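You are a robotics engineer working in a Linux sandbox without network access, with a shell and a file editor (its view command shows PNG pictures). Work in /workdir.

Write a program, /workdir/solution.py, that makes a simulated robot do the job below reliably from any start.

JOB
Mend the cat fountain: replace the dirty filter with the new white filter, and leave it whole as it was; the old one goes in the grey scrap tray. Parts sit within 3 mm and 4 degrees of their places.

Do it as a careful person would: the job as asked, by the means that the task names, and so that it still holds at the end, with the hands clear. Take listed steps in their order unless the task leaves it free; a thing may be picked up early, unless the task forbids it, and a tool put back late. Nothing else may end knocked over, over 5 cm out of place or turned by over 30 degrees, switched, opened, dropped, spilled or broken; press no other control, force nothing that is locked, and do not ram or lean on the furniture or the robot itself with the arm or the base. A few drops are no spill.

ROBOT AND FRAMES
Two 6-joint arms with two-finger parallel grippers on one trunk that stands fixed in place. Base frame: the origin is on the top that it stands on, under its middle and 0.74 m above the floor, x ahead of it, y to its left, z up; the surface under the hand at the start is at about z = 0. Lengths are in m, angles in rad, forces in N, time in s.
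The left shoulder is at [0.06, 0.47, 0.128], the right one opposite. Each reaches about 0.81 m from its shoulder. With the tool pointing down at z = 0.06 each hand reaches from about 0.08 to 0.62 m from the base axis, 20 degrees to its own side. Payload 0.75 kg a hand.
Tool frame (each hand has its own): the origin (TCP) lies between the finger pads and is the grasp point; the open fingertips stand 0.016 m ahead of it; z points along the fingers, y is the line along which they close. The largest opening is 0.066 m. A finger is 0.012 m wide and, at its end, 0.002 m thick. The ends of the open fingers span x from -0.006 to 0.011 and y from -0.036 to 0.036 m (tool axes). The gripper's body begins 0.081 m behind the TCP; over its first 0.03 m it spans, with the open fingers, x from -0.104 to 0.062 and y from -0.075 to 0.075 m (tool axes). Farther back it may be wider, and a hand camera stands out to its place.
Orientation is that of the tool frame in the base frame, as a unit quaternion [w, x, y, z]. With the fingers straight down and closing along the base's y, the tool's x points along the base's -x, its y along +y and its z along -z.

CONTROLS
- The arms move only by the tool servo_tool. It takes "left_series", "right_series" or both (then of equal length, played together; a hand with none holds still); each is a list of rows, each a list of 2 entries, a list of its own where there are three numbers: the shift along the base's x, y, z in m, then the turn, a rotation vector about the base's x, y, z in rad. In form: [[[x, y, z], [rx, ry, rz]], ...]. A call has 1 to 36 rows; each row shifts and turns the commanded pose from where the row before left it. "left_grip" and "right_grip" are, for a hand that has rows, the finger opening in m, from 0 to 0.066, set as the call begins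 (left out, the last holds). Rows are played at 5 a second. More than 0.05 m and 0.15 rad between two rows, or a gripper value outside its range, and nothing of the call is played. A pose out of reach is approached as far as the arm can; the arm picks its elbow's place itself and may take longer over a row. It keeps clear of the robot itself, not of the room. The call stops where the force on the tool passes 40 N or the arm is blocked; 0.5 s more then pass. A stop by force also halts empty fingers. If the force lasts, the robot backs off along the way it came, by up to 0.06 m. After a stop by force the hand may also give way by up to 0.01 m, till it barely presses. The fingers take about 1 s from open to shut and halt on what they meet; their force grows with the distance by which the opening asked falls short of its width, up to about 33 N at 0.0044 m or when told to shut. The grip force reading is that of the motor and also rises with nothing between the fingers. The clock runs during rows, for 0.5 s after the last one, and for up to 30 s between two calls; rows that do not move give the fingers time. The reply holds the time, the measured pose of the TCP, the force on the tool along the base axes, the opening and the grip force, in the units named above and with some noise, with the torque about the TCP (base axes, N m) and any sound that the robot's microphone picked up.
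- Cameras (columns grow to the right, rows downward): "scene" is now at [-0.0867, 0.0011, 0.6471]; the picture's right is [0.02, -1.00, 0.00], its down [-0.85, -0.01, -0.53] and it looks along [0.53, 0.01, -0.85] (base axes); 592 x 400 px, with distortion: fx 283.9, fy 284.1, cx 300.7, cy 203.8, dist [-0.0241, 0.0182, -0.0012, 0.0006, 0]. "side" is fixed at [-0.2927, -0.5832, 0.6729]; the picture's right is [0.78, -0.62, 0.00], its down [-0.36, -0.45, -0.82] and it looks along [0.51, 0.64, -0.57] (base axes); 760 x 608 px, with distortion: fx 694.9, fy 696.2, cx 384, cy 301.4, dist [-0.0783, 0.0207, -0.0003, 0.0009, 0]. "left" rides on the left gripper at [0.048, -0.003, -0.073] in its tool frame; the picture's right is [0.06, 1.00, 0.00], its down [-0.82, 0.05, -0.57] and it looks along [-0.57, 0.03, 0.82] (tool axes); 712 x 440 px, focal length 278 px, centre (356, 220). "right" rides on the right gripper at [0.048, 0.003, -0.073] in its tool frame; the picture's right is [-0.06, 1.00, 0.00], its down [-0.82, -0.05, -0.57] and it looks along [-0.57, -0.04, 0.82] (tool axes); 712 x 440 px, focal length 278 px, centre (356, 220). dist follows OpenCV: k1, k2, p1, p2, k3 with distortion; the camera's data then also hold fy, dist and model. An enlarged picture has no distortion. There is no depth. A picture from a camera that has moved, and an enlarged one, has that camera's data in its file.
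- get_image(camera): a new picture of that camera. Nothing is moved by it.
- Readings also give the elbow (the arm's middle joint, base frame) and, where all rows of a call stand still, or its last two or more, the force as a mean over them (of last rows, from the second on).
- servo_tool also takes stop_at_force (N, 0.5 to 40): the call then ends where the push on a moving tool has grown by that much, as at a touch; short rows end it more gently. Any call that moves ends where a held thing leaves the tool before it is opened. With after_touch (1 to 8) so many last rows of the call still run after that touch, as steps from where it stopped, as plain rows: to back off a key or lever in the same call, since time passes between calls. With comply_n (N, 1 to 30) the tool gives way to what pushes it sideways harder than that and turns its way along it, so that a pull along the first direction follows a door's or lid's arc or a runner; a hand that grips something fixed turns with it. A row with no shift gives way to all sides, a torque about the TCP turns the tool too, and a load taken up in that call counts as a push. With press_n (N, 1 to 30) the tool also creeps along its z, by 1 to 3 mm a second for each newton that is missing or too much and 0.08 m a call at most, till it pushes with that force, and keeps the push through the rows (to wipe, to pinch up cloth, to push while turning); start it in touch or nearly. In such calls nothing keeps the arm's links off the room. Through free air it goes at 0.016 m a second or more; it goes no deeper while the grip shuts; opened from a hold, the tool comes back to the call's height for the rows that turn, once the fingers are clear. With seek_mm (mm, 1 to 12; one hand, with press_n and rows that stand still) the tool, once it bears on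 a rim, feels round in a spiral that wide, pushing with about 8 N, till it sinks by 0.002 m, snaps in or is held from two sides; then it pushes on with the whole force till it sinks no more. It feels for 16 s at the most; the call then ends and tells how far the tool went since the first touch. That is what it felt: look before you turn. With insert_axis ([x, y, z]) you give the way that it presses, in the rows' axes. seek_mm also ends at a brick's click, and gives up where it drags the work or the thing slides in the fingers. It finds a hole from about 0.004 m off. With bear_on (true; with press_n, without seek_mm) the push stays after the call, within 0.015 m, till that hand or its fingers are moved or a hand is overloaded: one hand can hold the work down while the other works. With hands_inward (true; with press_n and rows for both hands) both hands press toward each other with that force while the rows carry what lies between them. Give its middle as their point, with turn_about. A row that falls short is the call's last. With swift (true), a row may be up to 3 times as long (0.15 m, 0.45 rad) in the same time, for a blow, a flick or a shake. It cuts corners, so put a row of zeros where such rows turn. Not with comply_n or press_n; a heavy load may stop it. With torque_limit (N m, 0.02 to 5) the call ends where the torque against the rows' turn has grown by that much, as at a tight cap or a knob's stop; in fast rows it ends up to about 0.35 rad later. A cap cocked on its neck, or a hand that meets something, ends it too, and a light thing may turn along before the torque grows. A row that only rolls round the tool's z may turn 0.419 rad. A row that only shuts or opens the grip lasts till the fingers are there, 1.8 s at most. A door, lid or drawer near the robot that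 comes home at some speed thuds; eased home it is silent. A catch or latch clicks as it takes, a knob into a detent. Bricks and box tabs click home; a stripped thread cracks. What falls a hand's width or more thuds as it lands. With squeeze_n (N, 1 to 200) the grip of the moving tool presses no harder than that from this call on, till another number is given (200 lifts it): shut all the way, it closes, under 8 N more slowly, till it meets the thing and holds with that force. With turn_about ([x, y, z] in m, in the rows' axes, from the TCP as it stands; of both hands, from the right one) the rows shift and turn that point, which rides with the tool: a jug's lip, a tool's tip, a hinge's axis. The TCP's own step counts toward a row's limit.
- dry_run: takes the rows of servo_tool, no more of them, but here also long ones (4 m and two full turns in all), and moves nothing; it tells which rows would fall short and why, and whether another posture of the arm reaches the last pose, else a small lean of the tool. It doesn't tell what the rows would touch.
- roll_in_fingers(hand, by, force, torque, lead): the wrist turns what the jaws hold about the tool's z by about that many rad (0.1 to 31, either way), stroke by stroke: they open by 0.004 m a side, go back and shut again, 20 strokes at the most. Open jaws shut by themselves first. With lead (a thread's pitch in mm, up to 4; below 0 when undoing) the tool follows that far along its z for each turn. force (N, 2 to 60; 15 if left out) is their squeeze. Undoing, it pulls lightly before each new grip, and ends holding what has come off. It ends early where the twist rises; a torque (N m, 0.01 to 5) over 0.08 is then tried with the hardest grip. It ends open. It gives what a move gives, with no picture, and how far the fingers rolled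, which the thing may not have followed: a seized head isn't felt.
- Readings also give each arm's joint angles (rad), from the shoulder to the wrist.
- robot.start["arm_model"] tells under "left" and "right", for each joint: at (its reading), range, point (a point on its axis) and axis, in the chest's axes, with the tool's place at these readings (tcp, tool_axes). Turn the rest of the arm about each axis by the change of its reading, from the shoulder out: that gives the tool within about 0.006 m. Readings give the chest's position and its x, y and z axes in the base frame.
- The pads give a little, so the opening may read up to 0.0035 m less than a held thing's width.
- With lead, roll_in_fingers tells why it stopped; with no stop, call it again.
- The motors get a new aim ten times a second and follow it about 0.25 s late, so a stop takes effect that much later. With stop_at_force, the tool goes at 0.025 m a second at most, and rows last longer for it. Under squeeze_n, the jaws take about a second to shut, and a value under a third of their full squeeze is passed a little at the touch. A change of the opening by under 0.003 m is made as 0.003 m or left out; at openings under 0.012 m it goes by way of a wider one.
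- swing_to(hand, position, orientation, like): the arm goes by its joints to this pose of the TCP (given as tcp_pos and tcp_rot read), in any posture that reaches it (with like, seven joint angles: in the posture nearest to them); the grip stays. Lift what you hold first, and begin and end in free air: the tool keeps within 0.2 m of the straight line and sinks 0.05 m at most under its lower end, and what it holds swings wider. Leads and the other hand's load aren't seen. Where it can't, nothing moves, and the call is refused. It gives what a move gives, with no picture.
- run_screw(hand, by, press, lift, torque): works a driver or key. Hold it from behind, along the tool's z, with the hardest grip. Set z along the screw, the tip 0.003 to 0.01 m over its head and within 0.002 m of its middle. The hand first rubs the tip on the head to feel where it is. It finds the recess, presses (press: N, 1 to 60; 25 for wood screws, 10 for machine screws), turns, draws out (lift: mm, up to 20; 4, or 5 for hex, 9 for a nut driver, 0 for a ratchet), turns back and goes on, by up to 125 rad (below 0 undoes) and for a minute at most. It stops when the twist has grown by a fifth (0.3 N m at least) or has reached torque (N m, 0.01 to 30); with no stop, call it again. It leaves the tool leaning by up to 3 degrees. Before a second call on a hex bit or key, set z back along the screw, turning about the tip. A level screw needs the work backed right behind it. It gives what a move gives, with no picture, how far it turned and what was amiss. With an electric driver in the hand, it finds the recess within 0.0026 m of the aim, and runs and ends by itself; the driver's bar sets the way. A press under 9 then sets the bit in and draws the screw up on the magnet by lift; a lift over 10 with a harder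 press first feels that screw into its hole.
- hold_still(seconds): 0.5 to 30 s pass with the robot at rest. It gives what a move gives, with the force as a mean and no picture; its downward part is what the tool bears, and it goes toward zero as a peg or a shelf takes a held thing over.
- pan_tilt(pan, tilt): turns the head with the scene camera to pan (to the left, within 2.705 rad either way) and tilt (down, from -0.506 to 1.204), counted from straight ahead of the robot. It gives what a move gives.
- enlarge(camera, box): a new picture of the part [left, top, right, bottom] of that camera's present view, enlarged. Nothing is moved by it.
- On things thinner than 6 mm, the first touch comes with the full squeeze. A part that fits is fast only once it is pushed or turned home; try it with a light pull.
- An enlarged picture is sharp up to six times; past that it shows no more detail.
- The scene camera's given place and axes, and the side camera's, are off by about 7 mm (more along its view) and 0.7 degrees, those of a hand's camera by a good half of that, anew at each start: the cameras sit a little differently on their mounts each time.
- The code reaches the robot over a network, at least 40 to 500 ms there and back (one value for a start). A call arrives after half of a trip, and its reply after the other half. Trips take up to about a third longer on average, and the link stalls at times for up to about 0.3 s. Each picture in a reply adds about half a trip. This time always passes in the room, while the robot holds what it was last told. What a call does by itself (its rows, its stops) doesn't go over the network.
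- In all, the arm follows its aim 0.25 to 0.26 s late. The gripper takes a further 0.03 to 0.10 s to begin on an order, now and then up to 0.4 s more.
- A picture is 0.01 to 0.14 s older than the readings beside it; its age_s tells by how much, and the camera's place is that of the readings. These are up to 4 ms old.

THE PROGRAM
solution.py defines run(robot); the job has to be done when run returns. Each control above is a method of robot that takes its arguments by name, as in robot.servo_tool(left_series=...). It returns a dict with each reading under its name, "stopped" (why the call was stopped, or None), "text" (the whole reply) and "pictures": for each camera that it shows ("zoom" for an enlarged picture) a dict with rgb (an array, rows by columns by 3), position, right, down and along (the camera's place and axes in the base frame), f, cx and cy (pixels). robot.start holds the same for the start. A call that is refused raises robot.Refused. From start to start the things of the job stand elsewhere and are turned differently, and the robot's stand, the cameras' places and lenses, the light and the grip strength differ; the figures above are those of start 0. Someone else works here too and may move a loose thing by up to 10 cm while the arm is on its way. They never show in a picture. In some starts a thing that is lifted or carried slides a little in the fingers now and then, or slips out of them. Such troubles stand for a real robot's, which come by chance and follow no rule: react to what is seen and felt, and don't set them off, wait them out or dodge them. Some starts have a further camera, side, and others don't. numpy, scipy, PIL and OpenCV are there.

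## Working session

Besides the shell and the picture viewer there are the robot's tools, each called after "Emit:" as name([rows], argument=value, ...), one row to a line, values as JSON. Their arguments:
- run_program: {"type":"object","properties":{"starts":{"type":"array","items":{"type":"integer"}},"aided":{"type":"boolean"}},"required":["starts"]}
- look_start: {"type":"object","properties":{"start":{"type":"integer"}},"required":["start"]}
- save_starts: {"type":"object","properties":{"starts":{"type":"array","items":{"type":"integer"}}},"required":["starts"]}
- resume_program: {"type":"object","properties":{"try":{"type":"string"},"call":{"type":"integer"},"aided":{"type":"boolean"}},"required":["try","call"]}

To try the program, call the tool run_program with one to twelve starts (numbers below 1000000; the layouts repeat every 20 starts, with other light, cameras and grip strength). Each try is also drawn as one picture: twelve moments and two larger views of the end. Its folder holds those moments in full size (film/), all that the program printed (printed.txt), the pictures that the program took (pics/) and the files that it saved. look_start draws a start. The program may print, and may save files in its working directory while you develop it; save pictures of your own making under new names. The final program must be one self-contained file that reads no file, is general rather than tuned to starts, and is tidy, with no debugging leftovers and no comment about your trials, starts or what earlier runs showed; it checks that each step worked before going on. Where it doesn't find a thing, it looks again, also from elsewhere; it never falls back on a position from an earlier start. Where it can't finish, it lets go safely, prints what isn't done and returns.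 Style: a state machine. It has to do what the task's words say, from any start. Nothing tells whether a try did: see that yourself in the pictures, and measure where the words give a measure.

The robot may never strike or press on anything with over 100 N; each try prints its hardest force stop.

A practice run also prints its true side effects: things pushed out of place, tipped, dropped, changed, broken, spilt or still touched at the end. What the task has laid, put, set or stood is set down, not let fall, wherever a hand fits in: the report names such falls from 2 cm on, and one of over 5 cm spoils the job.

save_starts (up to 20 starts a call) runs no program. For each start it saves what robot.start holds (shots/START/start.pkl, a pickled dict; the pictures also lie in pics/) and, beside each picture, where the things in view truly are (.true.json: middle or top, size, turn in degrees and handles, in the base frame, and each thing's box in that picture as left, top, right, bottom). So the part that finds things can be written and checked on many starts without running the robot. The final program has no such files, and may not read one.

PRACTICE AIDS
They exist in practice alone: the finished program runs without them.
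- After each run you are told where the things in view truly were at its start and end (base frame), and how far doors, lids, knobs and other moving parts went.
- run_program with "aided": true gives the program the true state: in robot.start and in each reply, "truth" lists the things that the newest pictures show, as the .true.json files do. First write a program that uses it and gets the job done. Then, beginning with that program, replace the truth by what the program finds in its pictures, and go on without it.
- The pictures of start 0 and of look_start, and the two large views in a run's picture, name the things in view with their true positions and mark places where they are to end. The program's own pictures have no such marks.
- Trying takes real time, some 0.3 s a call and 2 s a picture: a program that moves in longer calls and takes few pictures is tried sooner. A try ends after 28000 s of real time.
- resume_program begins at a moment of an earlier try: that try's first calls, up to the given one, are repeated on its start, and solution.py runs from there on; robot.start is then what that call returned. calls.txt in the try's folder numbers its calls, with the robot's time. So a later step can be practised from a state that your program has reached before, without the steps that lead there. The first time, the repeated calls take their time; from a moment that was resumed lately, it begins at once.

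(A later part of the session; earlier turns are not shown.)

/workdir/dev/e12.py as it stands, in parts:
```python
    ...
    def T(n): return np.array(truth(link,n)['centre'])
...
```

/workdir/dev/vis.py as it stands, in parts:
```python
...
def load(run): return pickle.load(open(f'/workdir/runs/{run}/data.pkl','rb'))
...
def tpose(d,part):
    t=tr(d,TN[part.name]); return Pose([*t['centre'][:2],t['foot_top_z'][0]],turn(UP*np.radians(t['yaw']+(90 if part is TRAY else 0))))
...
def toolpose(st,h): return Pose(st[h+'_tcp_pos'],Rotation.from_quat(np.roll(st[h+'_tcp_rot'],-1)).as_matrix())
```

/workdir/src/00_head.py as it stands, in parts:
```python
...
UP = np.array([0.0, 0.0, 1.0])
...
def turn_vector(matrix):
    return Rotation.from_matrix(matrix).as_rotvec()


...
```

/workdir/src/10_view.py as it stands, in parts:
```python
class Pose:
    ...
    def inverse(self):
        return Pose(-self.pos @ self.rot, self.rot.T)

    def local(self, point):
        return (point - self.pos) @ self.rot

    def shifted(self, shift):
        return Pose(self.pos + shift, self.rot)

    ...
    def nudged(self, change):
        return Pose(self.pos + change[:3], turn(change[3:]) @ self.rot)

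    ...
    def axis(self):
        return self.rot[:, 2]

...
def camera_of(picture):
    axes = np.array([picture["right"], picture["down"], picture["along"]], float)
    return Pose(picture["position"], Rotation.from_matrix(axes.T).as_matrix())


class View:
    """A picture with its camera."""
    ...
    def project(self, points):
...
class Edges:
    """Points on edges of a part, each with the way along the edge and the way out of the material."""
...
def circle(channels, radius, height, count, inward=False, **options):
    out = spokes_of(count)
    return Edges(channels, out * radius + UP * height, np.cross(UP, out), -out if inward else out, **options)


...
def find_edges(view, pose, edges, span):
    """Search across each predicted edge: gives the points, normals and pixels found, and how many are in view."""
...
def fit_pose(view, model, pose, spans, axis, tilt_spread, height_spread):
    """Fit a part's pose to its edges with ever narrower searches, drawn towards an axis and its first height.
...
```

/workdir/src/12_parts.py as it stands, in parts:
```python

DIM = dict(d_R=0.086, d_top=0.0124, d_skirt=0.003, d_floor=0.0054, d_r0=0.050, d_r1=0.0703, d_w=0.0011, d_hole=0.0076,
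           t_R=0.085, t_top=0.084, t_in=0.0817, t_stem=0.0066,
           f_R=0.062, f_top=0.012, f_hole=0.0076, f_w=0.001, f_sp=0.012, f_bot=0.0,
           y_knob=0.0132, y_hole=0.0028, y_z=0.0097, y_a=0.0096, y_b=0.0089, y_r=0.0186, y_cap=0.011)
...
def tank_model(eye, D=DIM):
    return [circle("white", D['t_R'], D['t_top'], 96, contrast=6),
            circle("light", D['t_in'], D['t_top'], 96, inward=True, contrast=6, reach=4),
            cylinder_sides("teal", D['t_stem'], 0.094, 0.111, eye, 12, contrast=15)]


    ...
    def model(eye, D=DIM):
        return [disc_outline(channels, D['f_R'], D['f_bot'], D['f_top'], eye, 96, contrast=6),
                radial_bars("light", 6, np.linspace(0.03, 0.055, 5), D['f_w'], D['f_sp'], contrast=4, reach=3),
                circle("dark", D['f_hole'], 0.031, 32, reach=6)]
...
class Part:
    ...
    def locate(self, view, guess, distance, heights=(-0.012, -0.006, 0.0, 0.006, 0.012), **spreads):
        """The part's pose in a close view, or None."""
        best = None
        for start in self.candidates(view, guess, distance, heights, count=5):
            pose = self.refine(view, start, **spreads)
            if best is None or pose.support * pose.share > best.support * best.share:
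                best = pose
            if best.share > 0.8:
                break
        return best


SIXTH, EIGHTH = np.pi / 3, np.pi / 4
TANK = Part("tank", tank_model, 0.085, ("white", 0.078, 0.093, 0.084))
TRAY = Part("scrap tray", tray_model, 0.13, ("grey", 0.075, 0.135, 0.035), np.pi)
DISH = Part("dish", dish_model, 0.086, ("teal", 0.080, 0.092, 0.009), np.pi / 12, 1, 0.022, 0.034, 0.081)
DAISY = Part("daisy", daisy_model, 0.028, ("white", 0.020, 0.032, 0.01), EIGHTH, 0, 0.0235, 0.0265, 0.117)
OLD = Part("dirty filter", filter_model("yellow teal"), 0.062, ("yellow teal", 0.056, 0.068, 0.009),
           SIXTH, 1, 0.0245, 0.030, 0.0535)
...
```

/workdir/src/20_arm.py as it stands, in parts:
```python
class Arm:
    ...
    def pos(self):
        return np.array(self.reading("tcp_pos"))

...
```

View /workdir/pics/a.png

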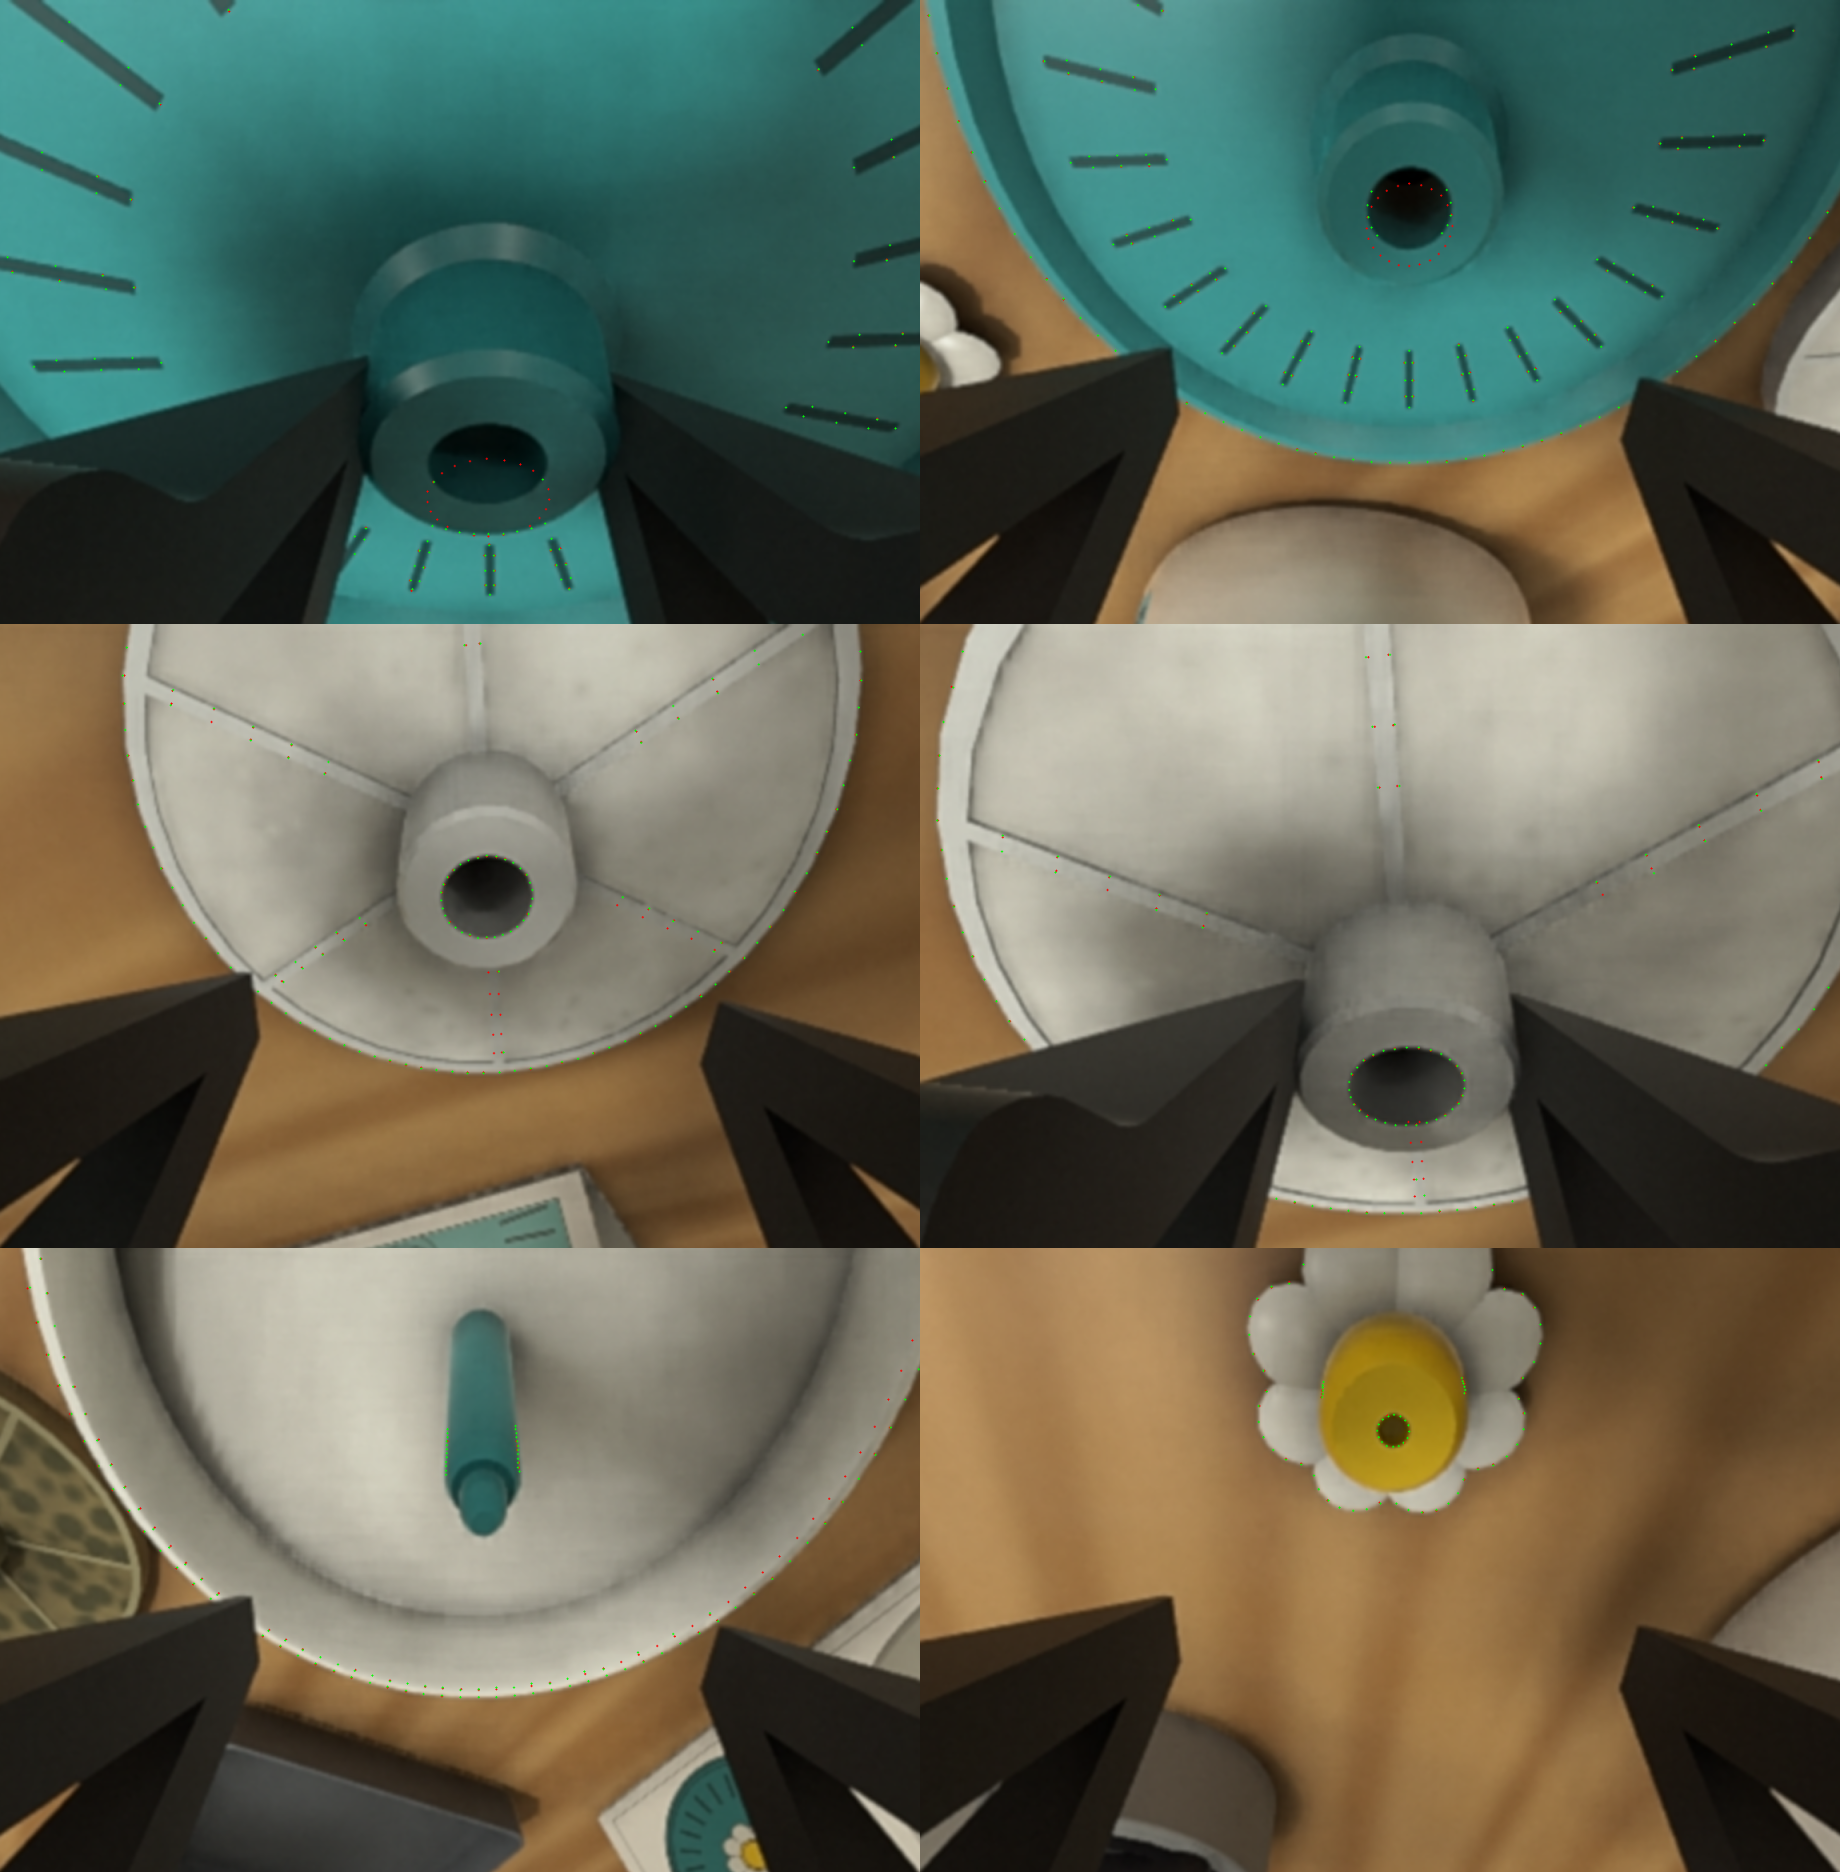

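```bash
cd /workdir; python3 - <<'E'
s=open('src/12_parts.py').read()
s=s.replace("d_top=0.0124, d_skirt=0.003, d_floor=0.0054","d_top=0.017, d_skirt=0.0076, d_floor=0.010").replace("t_top=0.084,","t_top=0.087, t_tip=0.004, t_cap=0.003,")
s=s.replace("""    return [circle("white", D['t_R']""","""    cap = circle("teal", D['t_cap'], 0.127, 16, contrast=15)
    far = np.argsort(cap.outward @ eye)[:6]
    return [circle("white", D['t_R']""")
s=s.replace("""0.094, 0.111, eye, 12, contrast=15)]""","""0.094, 0.111, eye, 12, contrast=15),
            Edges("teal", cap.points[far], cap.along[far], cap.outward[far], contrast=15)]""")
s=s.replace('("white", 0.078, 0.093, 0.084)','("white", 0.080, 0.091, 0.087)').replace('0.080, 0.092, 0.009','0.081, 0.091, 0.013').replace("0.056, 0.068","0.057, 0.067")
s=s.replace("count=5)","count=12)")
open('src/12_parts.py','w').write(s)
E
cat > dev/t7.py <<'E'
exec(open('dev/t5.py').read().split("if __name__")[0])
from scipy.optimize import least_squares
F=[]
for part,D,i in J:
    if part is TRAY or D[i]['cam'] in('side','right') or (part is DAISY and D[i]['tag'].startswith(('daisy_off','daisy_held'))): continue
    v=View(D[i]['pic']); t=tpose(D[i],part); c=D[i]['cam']
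    p=part.locate(v,t.shifted([0,0.006,-0.002] if c=='left' else [0.008,-0.011,-0.008]),0.006,heights=(-0.003,0,0.003))
    if p.share>0.65: F.append([part,v,p,t,c,D[i]['tag']])
print(len(F))
for it in range(3):
    keys=list(DIM); x0=np.array([DIM[k] for k in keys]); obs=[]
    for part,v,p,t,c,tag in F:
        eye=p.local(v.camera.pos); o=[]
        for E in part.model(eye):
            pts,n,px,_=find_edges(v,p,E,5 if it==0 else 2.5); o.append((np.array([np.argmin(np.linalg.norm(E.points-q,axis=1)) for q in pts],int),n,px))
        obs.append((eye,o))
    K=len(keys)
    def one(j,Dd,dx,g):
        part,v,p,t,c,tag=F[j]; eye,o=obs[j]; q=p.nudged(dx*[1e-3,1e-3,1e-3,.01,.01,.01]); r=[dx*0.02]
        near=np.linalg.norm(t.pos[:2]-[0.257,0.085])<0.01
        k=0 if c=='left' else 6
        w=(1.0 if near else 0.25)*(1 if c=='left' else 0.5)*(0.3 if 'look' in tag else 1)
        r.append(w*2*((q.pos-t.pos)*1e3-g[k:k+3])); r.append((np.degrees(q.axis[:2])-g[k+3:k+5])*(1 if 'held' in tag or 'above' in tag else 3))
        for E,(idx,n,px) in zip(part.model(eye,D=Dd),o):
            e=np.sum((v.project(q(E.points[idx]))-px)*n,1); r.append(e/np.sqrt(1+(e/1.0)**2)*(2 if len(idx)<33 else 1))
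        return np.concatenate(r)
    N=K+12+6*len(F); x=np.zeros(N); x[K:K+12]=[0,6,-2,.5,0,0,8,-11,-8,.3,.6,0]
    for gn in range(4):
        H=np.eye(N)*1e-3; b=np.zeros(N); H[:K,:K]+=np.eye(K)*0.3; b[:K]+=0.3*x[:K]
        for j in range(len(F)):
            pre={DISH:'d_',TANK:'t_',DAISY:'y_'}.get(F[j][0],'f_')
            idx=[i for i,k in enumerate(keys) if k.startswith(pre)]+list(range(K,K+12))+list(range(K+12+6*j,K+18+6*j))
            def f(y): return one(j,dict(zip(keys,x0+y[:K]*1e-3)),y[K+12+6*j:][:6],y[K:K+12])
            r=f(x); Jm=[]
            for i in idx: y=x.copy(); y[i]+=1e-2; Jm.append((f(y)-r)/1e-2)
            Jm=np.array(Jm).T; H[np.ix_(idx,idx)]+=Jm.T@Jm; b[idx]+=Jm.T@r
        x-=np.linalg.solve(H,b)
    DIM.update(zip(keys,x0+x[:K]*1e-3)); print({k:round(float(v)*1e3,2) for k,v in DIM.items()},x[K:K+12])
    for j,f in enumerate(F): f[2]=f[2].nudged(x[K+12+6*j:][:6]*[1e-3,1e-3,1e-3,.01,.01,.01])
for part,v,p,t,c,tag in F:
    b=fit_pose(v,part.model,p,[4,3,2],UP,0.06,0.02); print(part.name[:6],tag[:14],c,((b.pos-t.pos)*1e3).round(1),np.degrees(b.axis[:2]).round(1),b.support,round(b.share,2))
E
time python3 dev/t7.py
```

```text
54
{'d_R': 86.0, 'd_top': 17.95, 'd_skirt': 9.36, 'd_floor': 11.06, 'd_r0': 50.06, 'd_r1': 70.19, 'd_w': 1.05, 'd_hole': 7.67, 't_R': 86.96, 't_top': 86.46, 't_tip': 4.0, 't_cap': 2.34, 't_in': 83.47, 't_stem': 6.88, 'f_R': 62.03, 'f_top': 12.0, 'f_hole': 7.65, 'f_w': 1.2, 'f_sp': 12.02, 'f_bot': -0.1, 'y_knob': 13.29, 'y_hole': 2.85, 'y_z': 9.31, 'y_a': 8.15, 'y_b': 8.42, 'y_r': 20.6, 'y_cap': 11.0} [ -0.085    5.7541  -1.9734   0.4971  -0.0252   0.       8.2666 -11.4432  -9.0969   0.229    0.5433   0.    ]
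{'d_R': 86.14, 'd_top': 17.94, 'd_skirt': 9.43, 'd_floor': 11.03, 'd_r0': 50.15, 'd_r1': 70.31, 'd_w': 1.05, 'd_hole': 7.71, 't_R': 86.28, 't_top': 86.2, 't_tip': 4.0, 't_cap': 2.19, 't_in': 82.96, 't_stem': 6.81, 'f_R': 62.14, 'f_top': 11.97, 'f_hole': 7.66, 'f_w': 1.2, 'f_sp': 11.98, 'f_bot': -0.16, 'y_knob': 13.31, 'y_hole': 2.85, 'y_z': 9.25, 'y_a': 6.44, 'y_b': 7.69, 'y_r': 22.37, 'y_cap': 11.0} [ -0.0136   5.6723  -2.1212   0.4983  -0.0404   0.       9.0194 -11.3115 -10.0542   0.2068   0.5574   0.    ]
{'d_R': 86.38, 'd_top': 17.89, 'd_skirt': 9.4, 'd_floor': 10.96, 'd_r0': 50.29, 'd_r1': 70.51, 'd_w': 1.05, 'd_hole': 7.73, 't_R': 86.07, 't_top': 86.28, 't_tip': 4.0, 't_cap': 2.22, 't_in': 82.79, 't_stem': 6.81, 'f_R': 62.31, 'f_top': 11.92, 'f_hole': 7.68, 'f_w': 1.2, 'f_sp': 11.93, 'f_bot': -0.26, 'y_knob': 13.35, 'y_hole': 2.86, 'y_z': 9.16, 'y_a': 7.08, 'y_b': 7.76, 'y_r': 21.85, 'y_cap': 11.0} [  0.0739   5.5116  -2.3612   0.5026  -0.0372   0.      10.1201 -11.0417 -11.4797   0.1894   0.5293   0.    ]
dish whole scene [  9.9 -11.  -12.3] [0.2 0.6] 276 0.88
dish daisy_look left [ 1.2  6.1 -4. ] [ 0.5 -0. ] 250 0.83
dish daisy_hover left [-0.6  5.7 -2.7] [ 0.6 -0.1] 173 0.87
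dish daisy_grip left [-0.2  5.5 -2.8] [ 0.6 -0. ] 120 0.71
dish dish_look left [ 2.2  6.2 -3.5] [0.6 0.1] 280 0.95
dish dish_hover left [ 0.4  5.6 -2.9] [ 0.5 -0. ] 192 0.97
dish dish_grip left [ 0.9  5.9 -2.5] [ 0.5 -0.1] 145 0.96
dish dish_above scene [ 10.1  -9.8 -10.5] [ 0.3 -0. ] 206 0.92
dish dish_held left [ 0.4  5.7 -0.3] [ 0.6 -0.8] 143 0.96
dish dish_table left [-0.4  5.8 -2.5] [ 0.6 -0.1] 199 1.01
dish dish_look left [ 1.7  6.5 -2.9] [ 0.5 -0. ] 273 0.92
dish dish_hover left [ 0.   5.8 -2.3] [ 0.5 -0.1] 198 1.01
dish dish_grip left [ 0.2  5.3 -1.6] [ 0.3 -0.1] 152 1.01
dish teal dish_held left [-0.3  5.8 -0.4] [0.1 0.6] 151 1.01
dish teal dish_abov left [-0.   5.2 -1.2] [ 0.9 -0.1] 147 1.0
dish teal dish_abov scene [ 10.2 -10.8 -10.7] [0.6 0.6] 210 0.94
dish dish_in left [ 0.2  5.6 -2.8] [ 0.6 -0. ] 194 0.98
dish daisy spout_ab left [ 0.1  5.9 -2.8] [ 0.7 -0. ] 115 0.65
dish daisy_pressed left [ 0.4  5.6 -2.8] [ 0.6 -0. ] 118 0.67
dish daisy_in left [-0.1  5.7 -2.8] [ 0.6 -0.1] 170 0.86
tank dirty scene [ 11.3 -11.6 -14.5] [0.4 0.6] 211 0.95
tank dirty_look left [ 1.2  5.7 -3.2] [ 0.6 -0.2] 184 0.98
tank dirty_hover left [-0.7  5.6 -2.1] [ 0.5 -0.1] 103 0.84
tank empty_look left [ 0.3  5.4 -4.3] [ 0.9 -0.3] 179 0.91
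tank empty_hover left [-1.4  5.3 -3. ] [ 0.7 -0.1] 120 0.86
tank empty scene [ 11.6 -11.3 -15.3] [0.4 0.5] 200 0.9
tank dirty_above scene [ 11.8 -11.7 -15.1] [0.2 0.6] 138 0.75
tank white filter_a scene [ 12.  -11.7 -15. ] [0.2 0.6] 135 0.73
tank white_in left [-0.8  5.  -2.4] [0.6 0. ] 111 0.88
tank white_in scene [ 11.8 -11.6 -15.2] [0.3 0.6] 188 0.98
white  white scene [ 11.8 -10.5 -15.6] [0.2 0.7] 181 0.96
white  white_look left [-1.6  6.6 -2.8] [0.5 0.2] 159 0.85
white  white_hover left [-2.5  5.1 -2.2] [0.4 0.1] 133 0.92
white  white_grip left [-2.6  5.7 -2.1] [0.4 0.1] 103 0.91
white  white filter_h left [-2.7  5.5 -1.9] [0.1 0.2] 99 0.88
white  white filter_a left [ 0.2  5.3 -1.2] [-0.3  0.1] 93 0.83
white  white filter_a scene [ 10.  -10.8 -10.1] [-0.6  0.7] 106 0.95
white  white_in left [ 0.6  5.9 -2.9] [ 0.6 -0. ] 112 0.78
dirty  dirty_hover left [-0.2  5.3 -3.1] [ 0.5 -0.1] 123 0.88
dirty  dirty_grip left [ 0.8  5.7 -2.9] [0.5 0. ] 62 0.78
dirty  dirty_above scene [ 10.7 -10.2 -11.2] [0.3 0.2] 116 1.01
dirty  dirty_held left [ 0.4  5.2 -1.9] [ 0.7 -0.4] 70 0.88
dirty  dirty_table left [ 2.6  4.7 -2.1] [ 0.4 -0.3] 132 0.92
daisy daisy scene [ 10.  -10.7 -11.8] [0.2 0.7] 83 0.99
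daisy daisy_look left [ 1.3  6.5 -2.9] [0.1 0.6] 78 0.93
daisy daisy_hover left [-0.4  5.7 -2.1] [0.5 0. ] 84 1.0
daisy daisy_grip left [ 0.2  5.4 -2.3] [0.2 0.2] 57 0.8
daisy daisy_table left [ 1.5  5.2 -2.6] [ 0.4 -0.3] 71 1.0
daisy daisy_look left [ 3.7  4.4 -3.4] [0.3 0.2] 79 0.94
daisy daisy_hover left [ 2.1  5.  -2.5] [ 0.5 -0.4] 84 1.0
daisy daisy_grip left [ 2.9  4.3 -2. ] [0.3 0.1] 54 0.68
daisy daisy spout_ab left [ 0.5  5.4 -1.9] [0.1 0.4] 53 0.76
daisy daisy_pressed left [ 0.3  5.1 -2.3] [0.2 0.3] 53 0.76
daisy daisy_in left [-0.3  5.3 -2.2] [0.5 0. ] 84 1.0
real	0m12.217s
user	0m11.836s
sys	0m0.547s
```

```bash
cd /workdir; python3 - <<'E'
exec(open('dev/vis.py').read())
A=load('012_start6')
for d in A:
    if d['cam']=='left' and d['pic']['f']<300:
        m=toolpose(d['state'],'left').inverse()@camera_of(d['pic']); print(d['tag'],(m.pos*1e3).round(2),np.degrees(turn_vector(m.rot)).round(2))
print({k:v for k,v in A[7]['pic'].items() if k!='rgb'})
for s in range(20):
    S=pickle.load(open(f'shots/{s}/start.pkl','rb')); print(s,S['left_tcp_pos'],S['right_tcp_pos'],S['left_tcp_rot'],S['head pan, tilt'],list(S['pictures']))
m=toolpose(pickle.load(open(f'shots/6/start.pkl','rb')),'left').inverse()@camera_of(pickle.load(open(f'shots/6/start.pkl','rb'))['pictures']['left']); print(m.pos,np.degrees(turn_vector(m.rot)))
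E
```

```text
daisy_look [ 48.16  -3.73 -73.4 ] [-28.02 -26.4   83.55]
daisy_hover [ 47.91  -3.78 -73.95] [-28.01 -26.31  83.61]
daisy_hoverz_full [ 47.99  -3.73 -73.98] [-28.01 -26.31  83.61]
daisy_grip [ 48.28  -3.77 -73.42] [-27.96 -26.45  83.57]
daisy_off [ 47.92  -3.81 -73.78] [-28.03 -26.32  83.6 ]
daisy_held [ 47.97  -3.65 -73.63] [-28.05 -26.43  83.66]
daisy_table [ 47.61  -4.07 -73.63] [-28.03 -26.42  83.57]
dish_look [ 47.76  -3.72 -73.85] [-27.99 -26.29  83.61]
dish_hover [ 47.79  -3.64 -73.54] [-28.   -26.4   83.68]
dish_hoverz_full [ 47.76  -3.64 -73.64] [-28.   -26.41  83.68]
dish_grip [ 48.05  -3.59 -73.64] [-27.99 -26.42  83.66]
dish_held [ 47.75  -3.65 -74.01] [-27.97 -26.37  83.67]
dish_table [ 47.86  -3.7  -73.63] [-28.06 -26.44  83.68]
dirty_look [ 48.24  -3.69 -73.65] [-28.04 -26.36  83.7 ]
dirty_hover [ 48.13  -3.76 -73.46] [-28.07 -26.4   83.59]
dirty_hoverz_full [ 48.1   -3.76 -73.56] [-28.07 -26.4   83.58]
dirty_grip [ 48.19  -4.01 -73.45] [-28.1  -26.36  83.57]
dirty_held [ 48.12  -4.04 -73.72] [-28.11 -26.38  83.64]
dirty_table [ 47.8   -3.61 -73.8 ] [-27.97 -26.49  83.6 ]
empty_look [ 48.18  -3.7  -73.53] [-28.16 -26.4   83.62]
empty_hover [ 47.93  -3.56 -73.65] [-27.94 -26.45  83.72]
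{'position': array([0.1901, 0.208 , 0.28  ]), 'right': array([ 0.8661,  0.4993, -0.0214]), 'down': array([ 0.3185, -0.5187,  0.7934]), 'along': array([ 0.3851, -0.6941, -0.6082]), 'f': 278.3, 'cx': 356.0, 'cy': 220.0, 'age_s': 0.044}
0 [0.3044, 0.1814, 0.2669] [0.3402, -0.0998, 0.2644] [-0.003, 0.001, 1.0, 0.004] [0.016, 1.011] ['scene', 'right', 'left', 'side']
1 [0.3216, 0.1494, 0.2658] [0.3426, -0.0902, 0.2643] [-0.003, 0.001, 1.0, 0.004] [-0.014, 0.983] ['scene', 'right', 'left', 'side']
2 [0.3256, 0.1405, 0.2656] [0.2618, -0.1254, 0.293] [-0.004, 0.001, 1.0, 0.005] [-0.113, 1.007] ['scene', 'right', 'left', 'side']
3 [0.3571, 0.329, 0.3028] [0.3004, -0.4696, 0.3267] [-0.004, 0.001, 1.0, 0.002] [0.185, 1.141] ['scene', 'right', 'left', 'side']
4 [0.3231, 0.1456, 0.2662] [0.3045, -0.1818, 0.3054] [-0.003, 0.001, 1.0, 0.005] [-0.031, 1.075] ['scene', 'right', 'left', 'side']
5 [0.3334, 0.1206, 0.2658] [0.3329, -0.1218, 0.2652] [-0.004, 0.001, 1.0, 0.005] [-0.045, 1.009] ['scene', 'right', 'left', 'side']
6 [0.4024, 0.3809, 0.2672] [0.3007, -0.4704, 0.3264] [-0.004, 0.0, 1.0, 0.002] [0.12, 1.084] ['scene', 'right', 'left', 'side']
7 [0.3344, 0.2516, 0.2667] [0.3452, -0.0819, 0.2642] [-0.004, 0.001, 1.0, 0.003] [0.223, 1.026] ['scene', 'right', 'left', 'side']
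8 [0.3004, 0.4702, 0.3225] [0.3548, -0.4072, 0.3254] [-0.003, 0.002, 1.0, -0.001] [-0.501, 1.051] ['scene', 'right', 'left', 'side']
9 [0.2787, 0.3129, 0.3429] [0.301, -0.4704, 0.3264] [-0.003, -0.001, 1.0, 0.003] [0.12, 0.965] ['scene', 'right', 'left', 'side']
10 [0.3371, 0.1093, 0.265] [0.3229, -0.1459, 0.2655] [-0.004, 0.001, 1.0, 0.005] [-0.019, 1.063] ['scene', 'right', 'left', 'side']
11 [0.283, 0.0656, 0.2655] [0.3122, -0.2788, 0.3196] [-0.003, 0.001, 1.0, 0.006] [-0.143, 1.049] ['scene', 'right', 'left', 'side']
12 [0.2785, 0.3654, 0.3132] [0.3008, -0.4699, 0.3263] [-0.003, 0.001, 1.0, 0.002] [0.178, 0.937] ['scene', 'right', 'left', 'side']
13 [0.2862, 0.2096, 0.3] [0.3437, -0.0879, 0.2655] [-0.003, 0.001, 1.0, 0.003] [-0.141, 1.049] ['scene', 'right', 'left', 'side']
14 [0.2728, 0.2268, 0.3047] [0.2879, -0.0384, 0.265] [-0.003, 0.001, 1.0, 0.003] [0.037, 0.902] ['scene', 'right', 'left', 'side']
15 [0.3023, 0.1844, 0.2668] [0.3264, -0.1374, 0.2663] [-0.003, 0.001, 1.0, 0.004] [-0.023, 1.044] ['scene', 'right', 'left', 'side']
16 [0.2997, 0.1896, 0.2662] [0.2864, -0.0494, 0.2652] [-0.004, 0.0, 1.0, 0.004] [-0.112, 1.04] ['scene', 'right', 'left', 'side']
17 [0.3051, 0.1809, 0.2669] [0.2769, -0.0877, 0.3077] [-0.004, 0.0, 1.0, 0.004] [0.016, 1.04] ['scene', 'right', 'left', 'side']
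18 [0.321, 0.1505, 0.2664] [0.3068, -0.1773, 0.2659] [-0.004, 0.001, 1.0, 0.004] [0.054, 1.051] ['scene', 'right', 'left', 'side']
19 [0.3001, 0.4706, 0.3109] [0.3074, -0.2836, 0.3156] [-0.004, 0.0, 1.0, 0.0] [-0.349, 1.197] ['scene', 'right', 'left', 'side']
[ 0.0487 -0.0029 -0.0736] [-28.0904 -26.389   83.6574]
```

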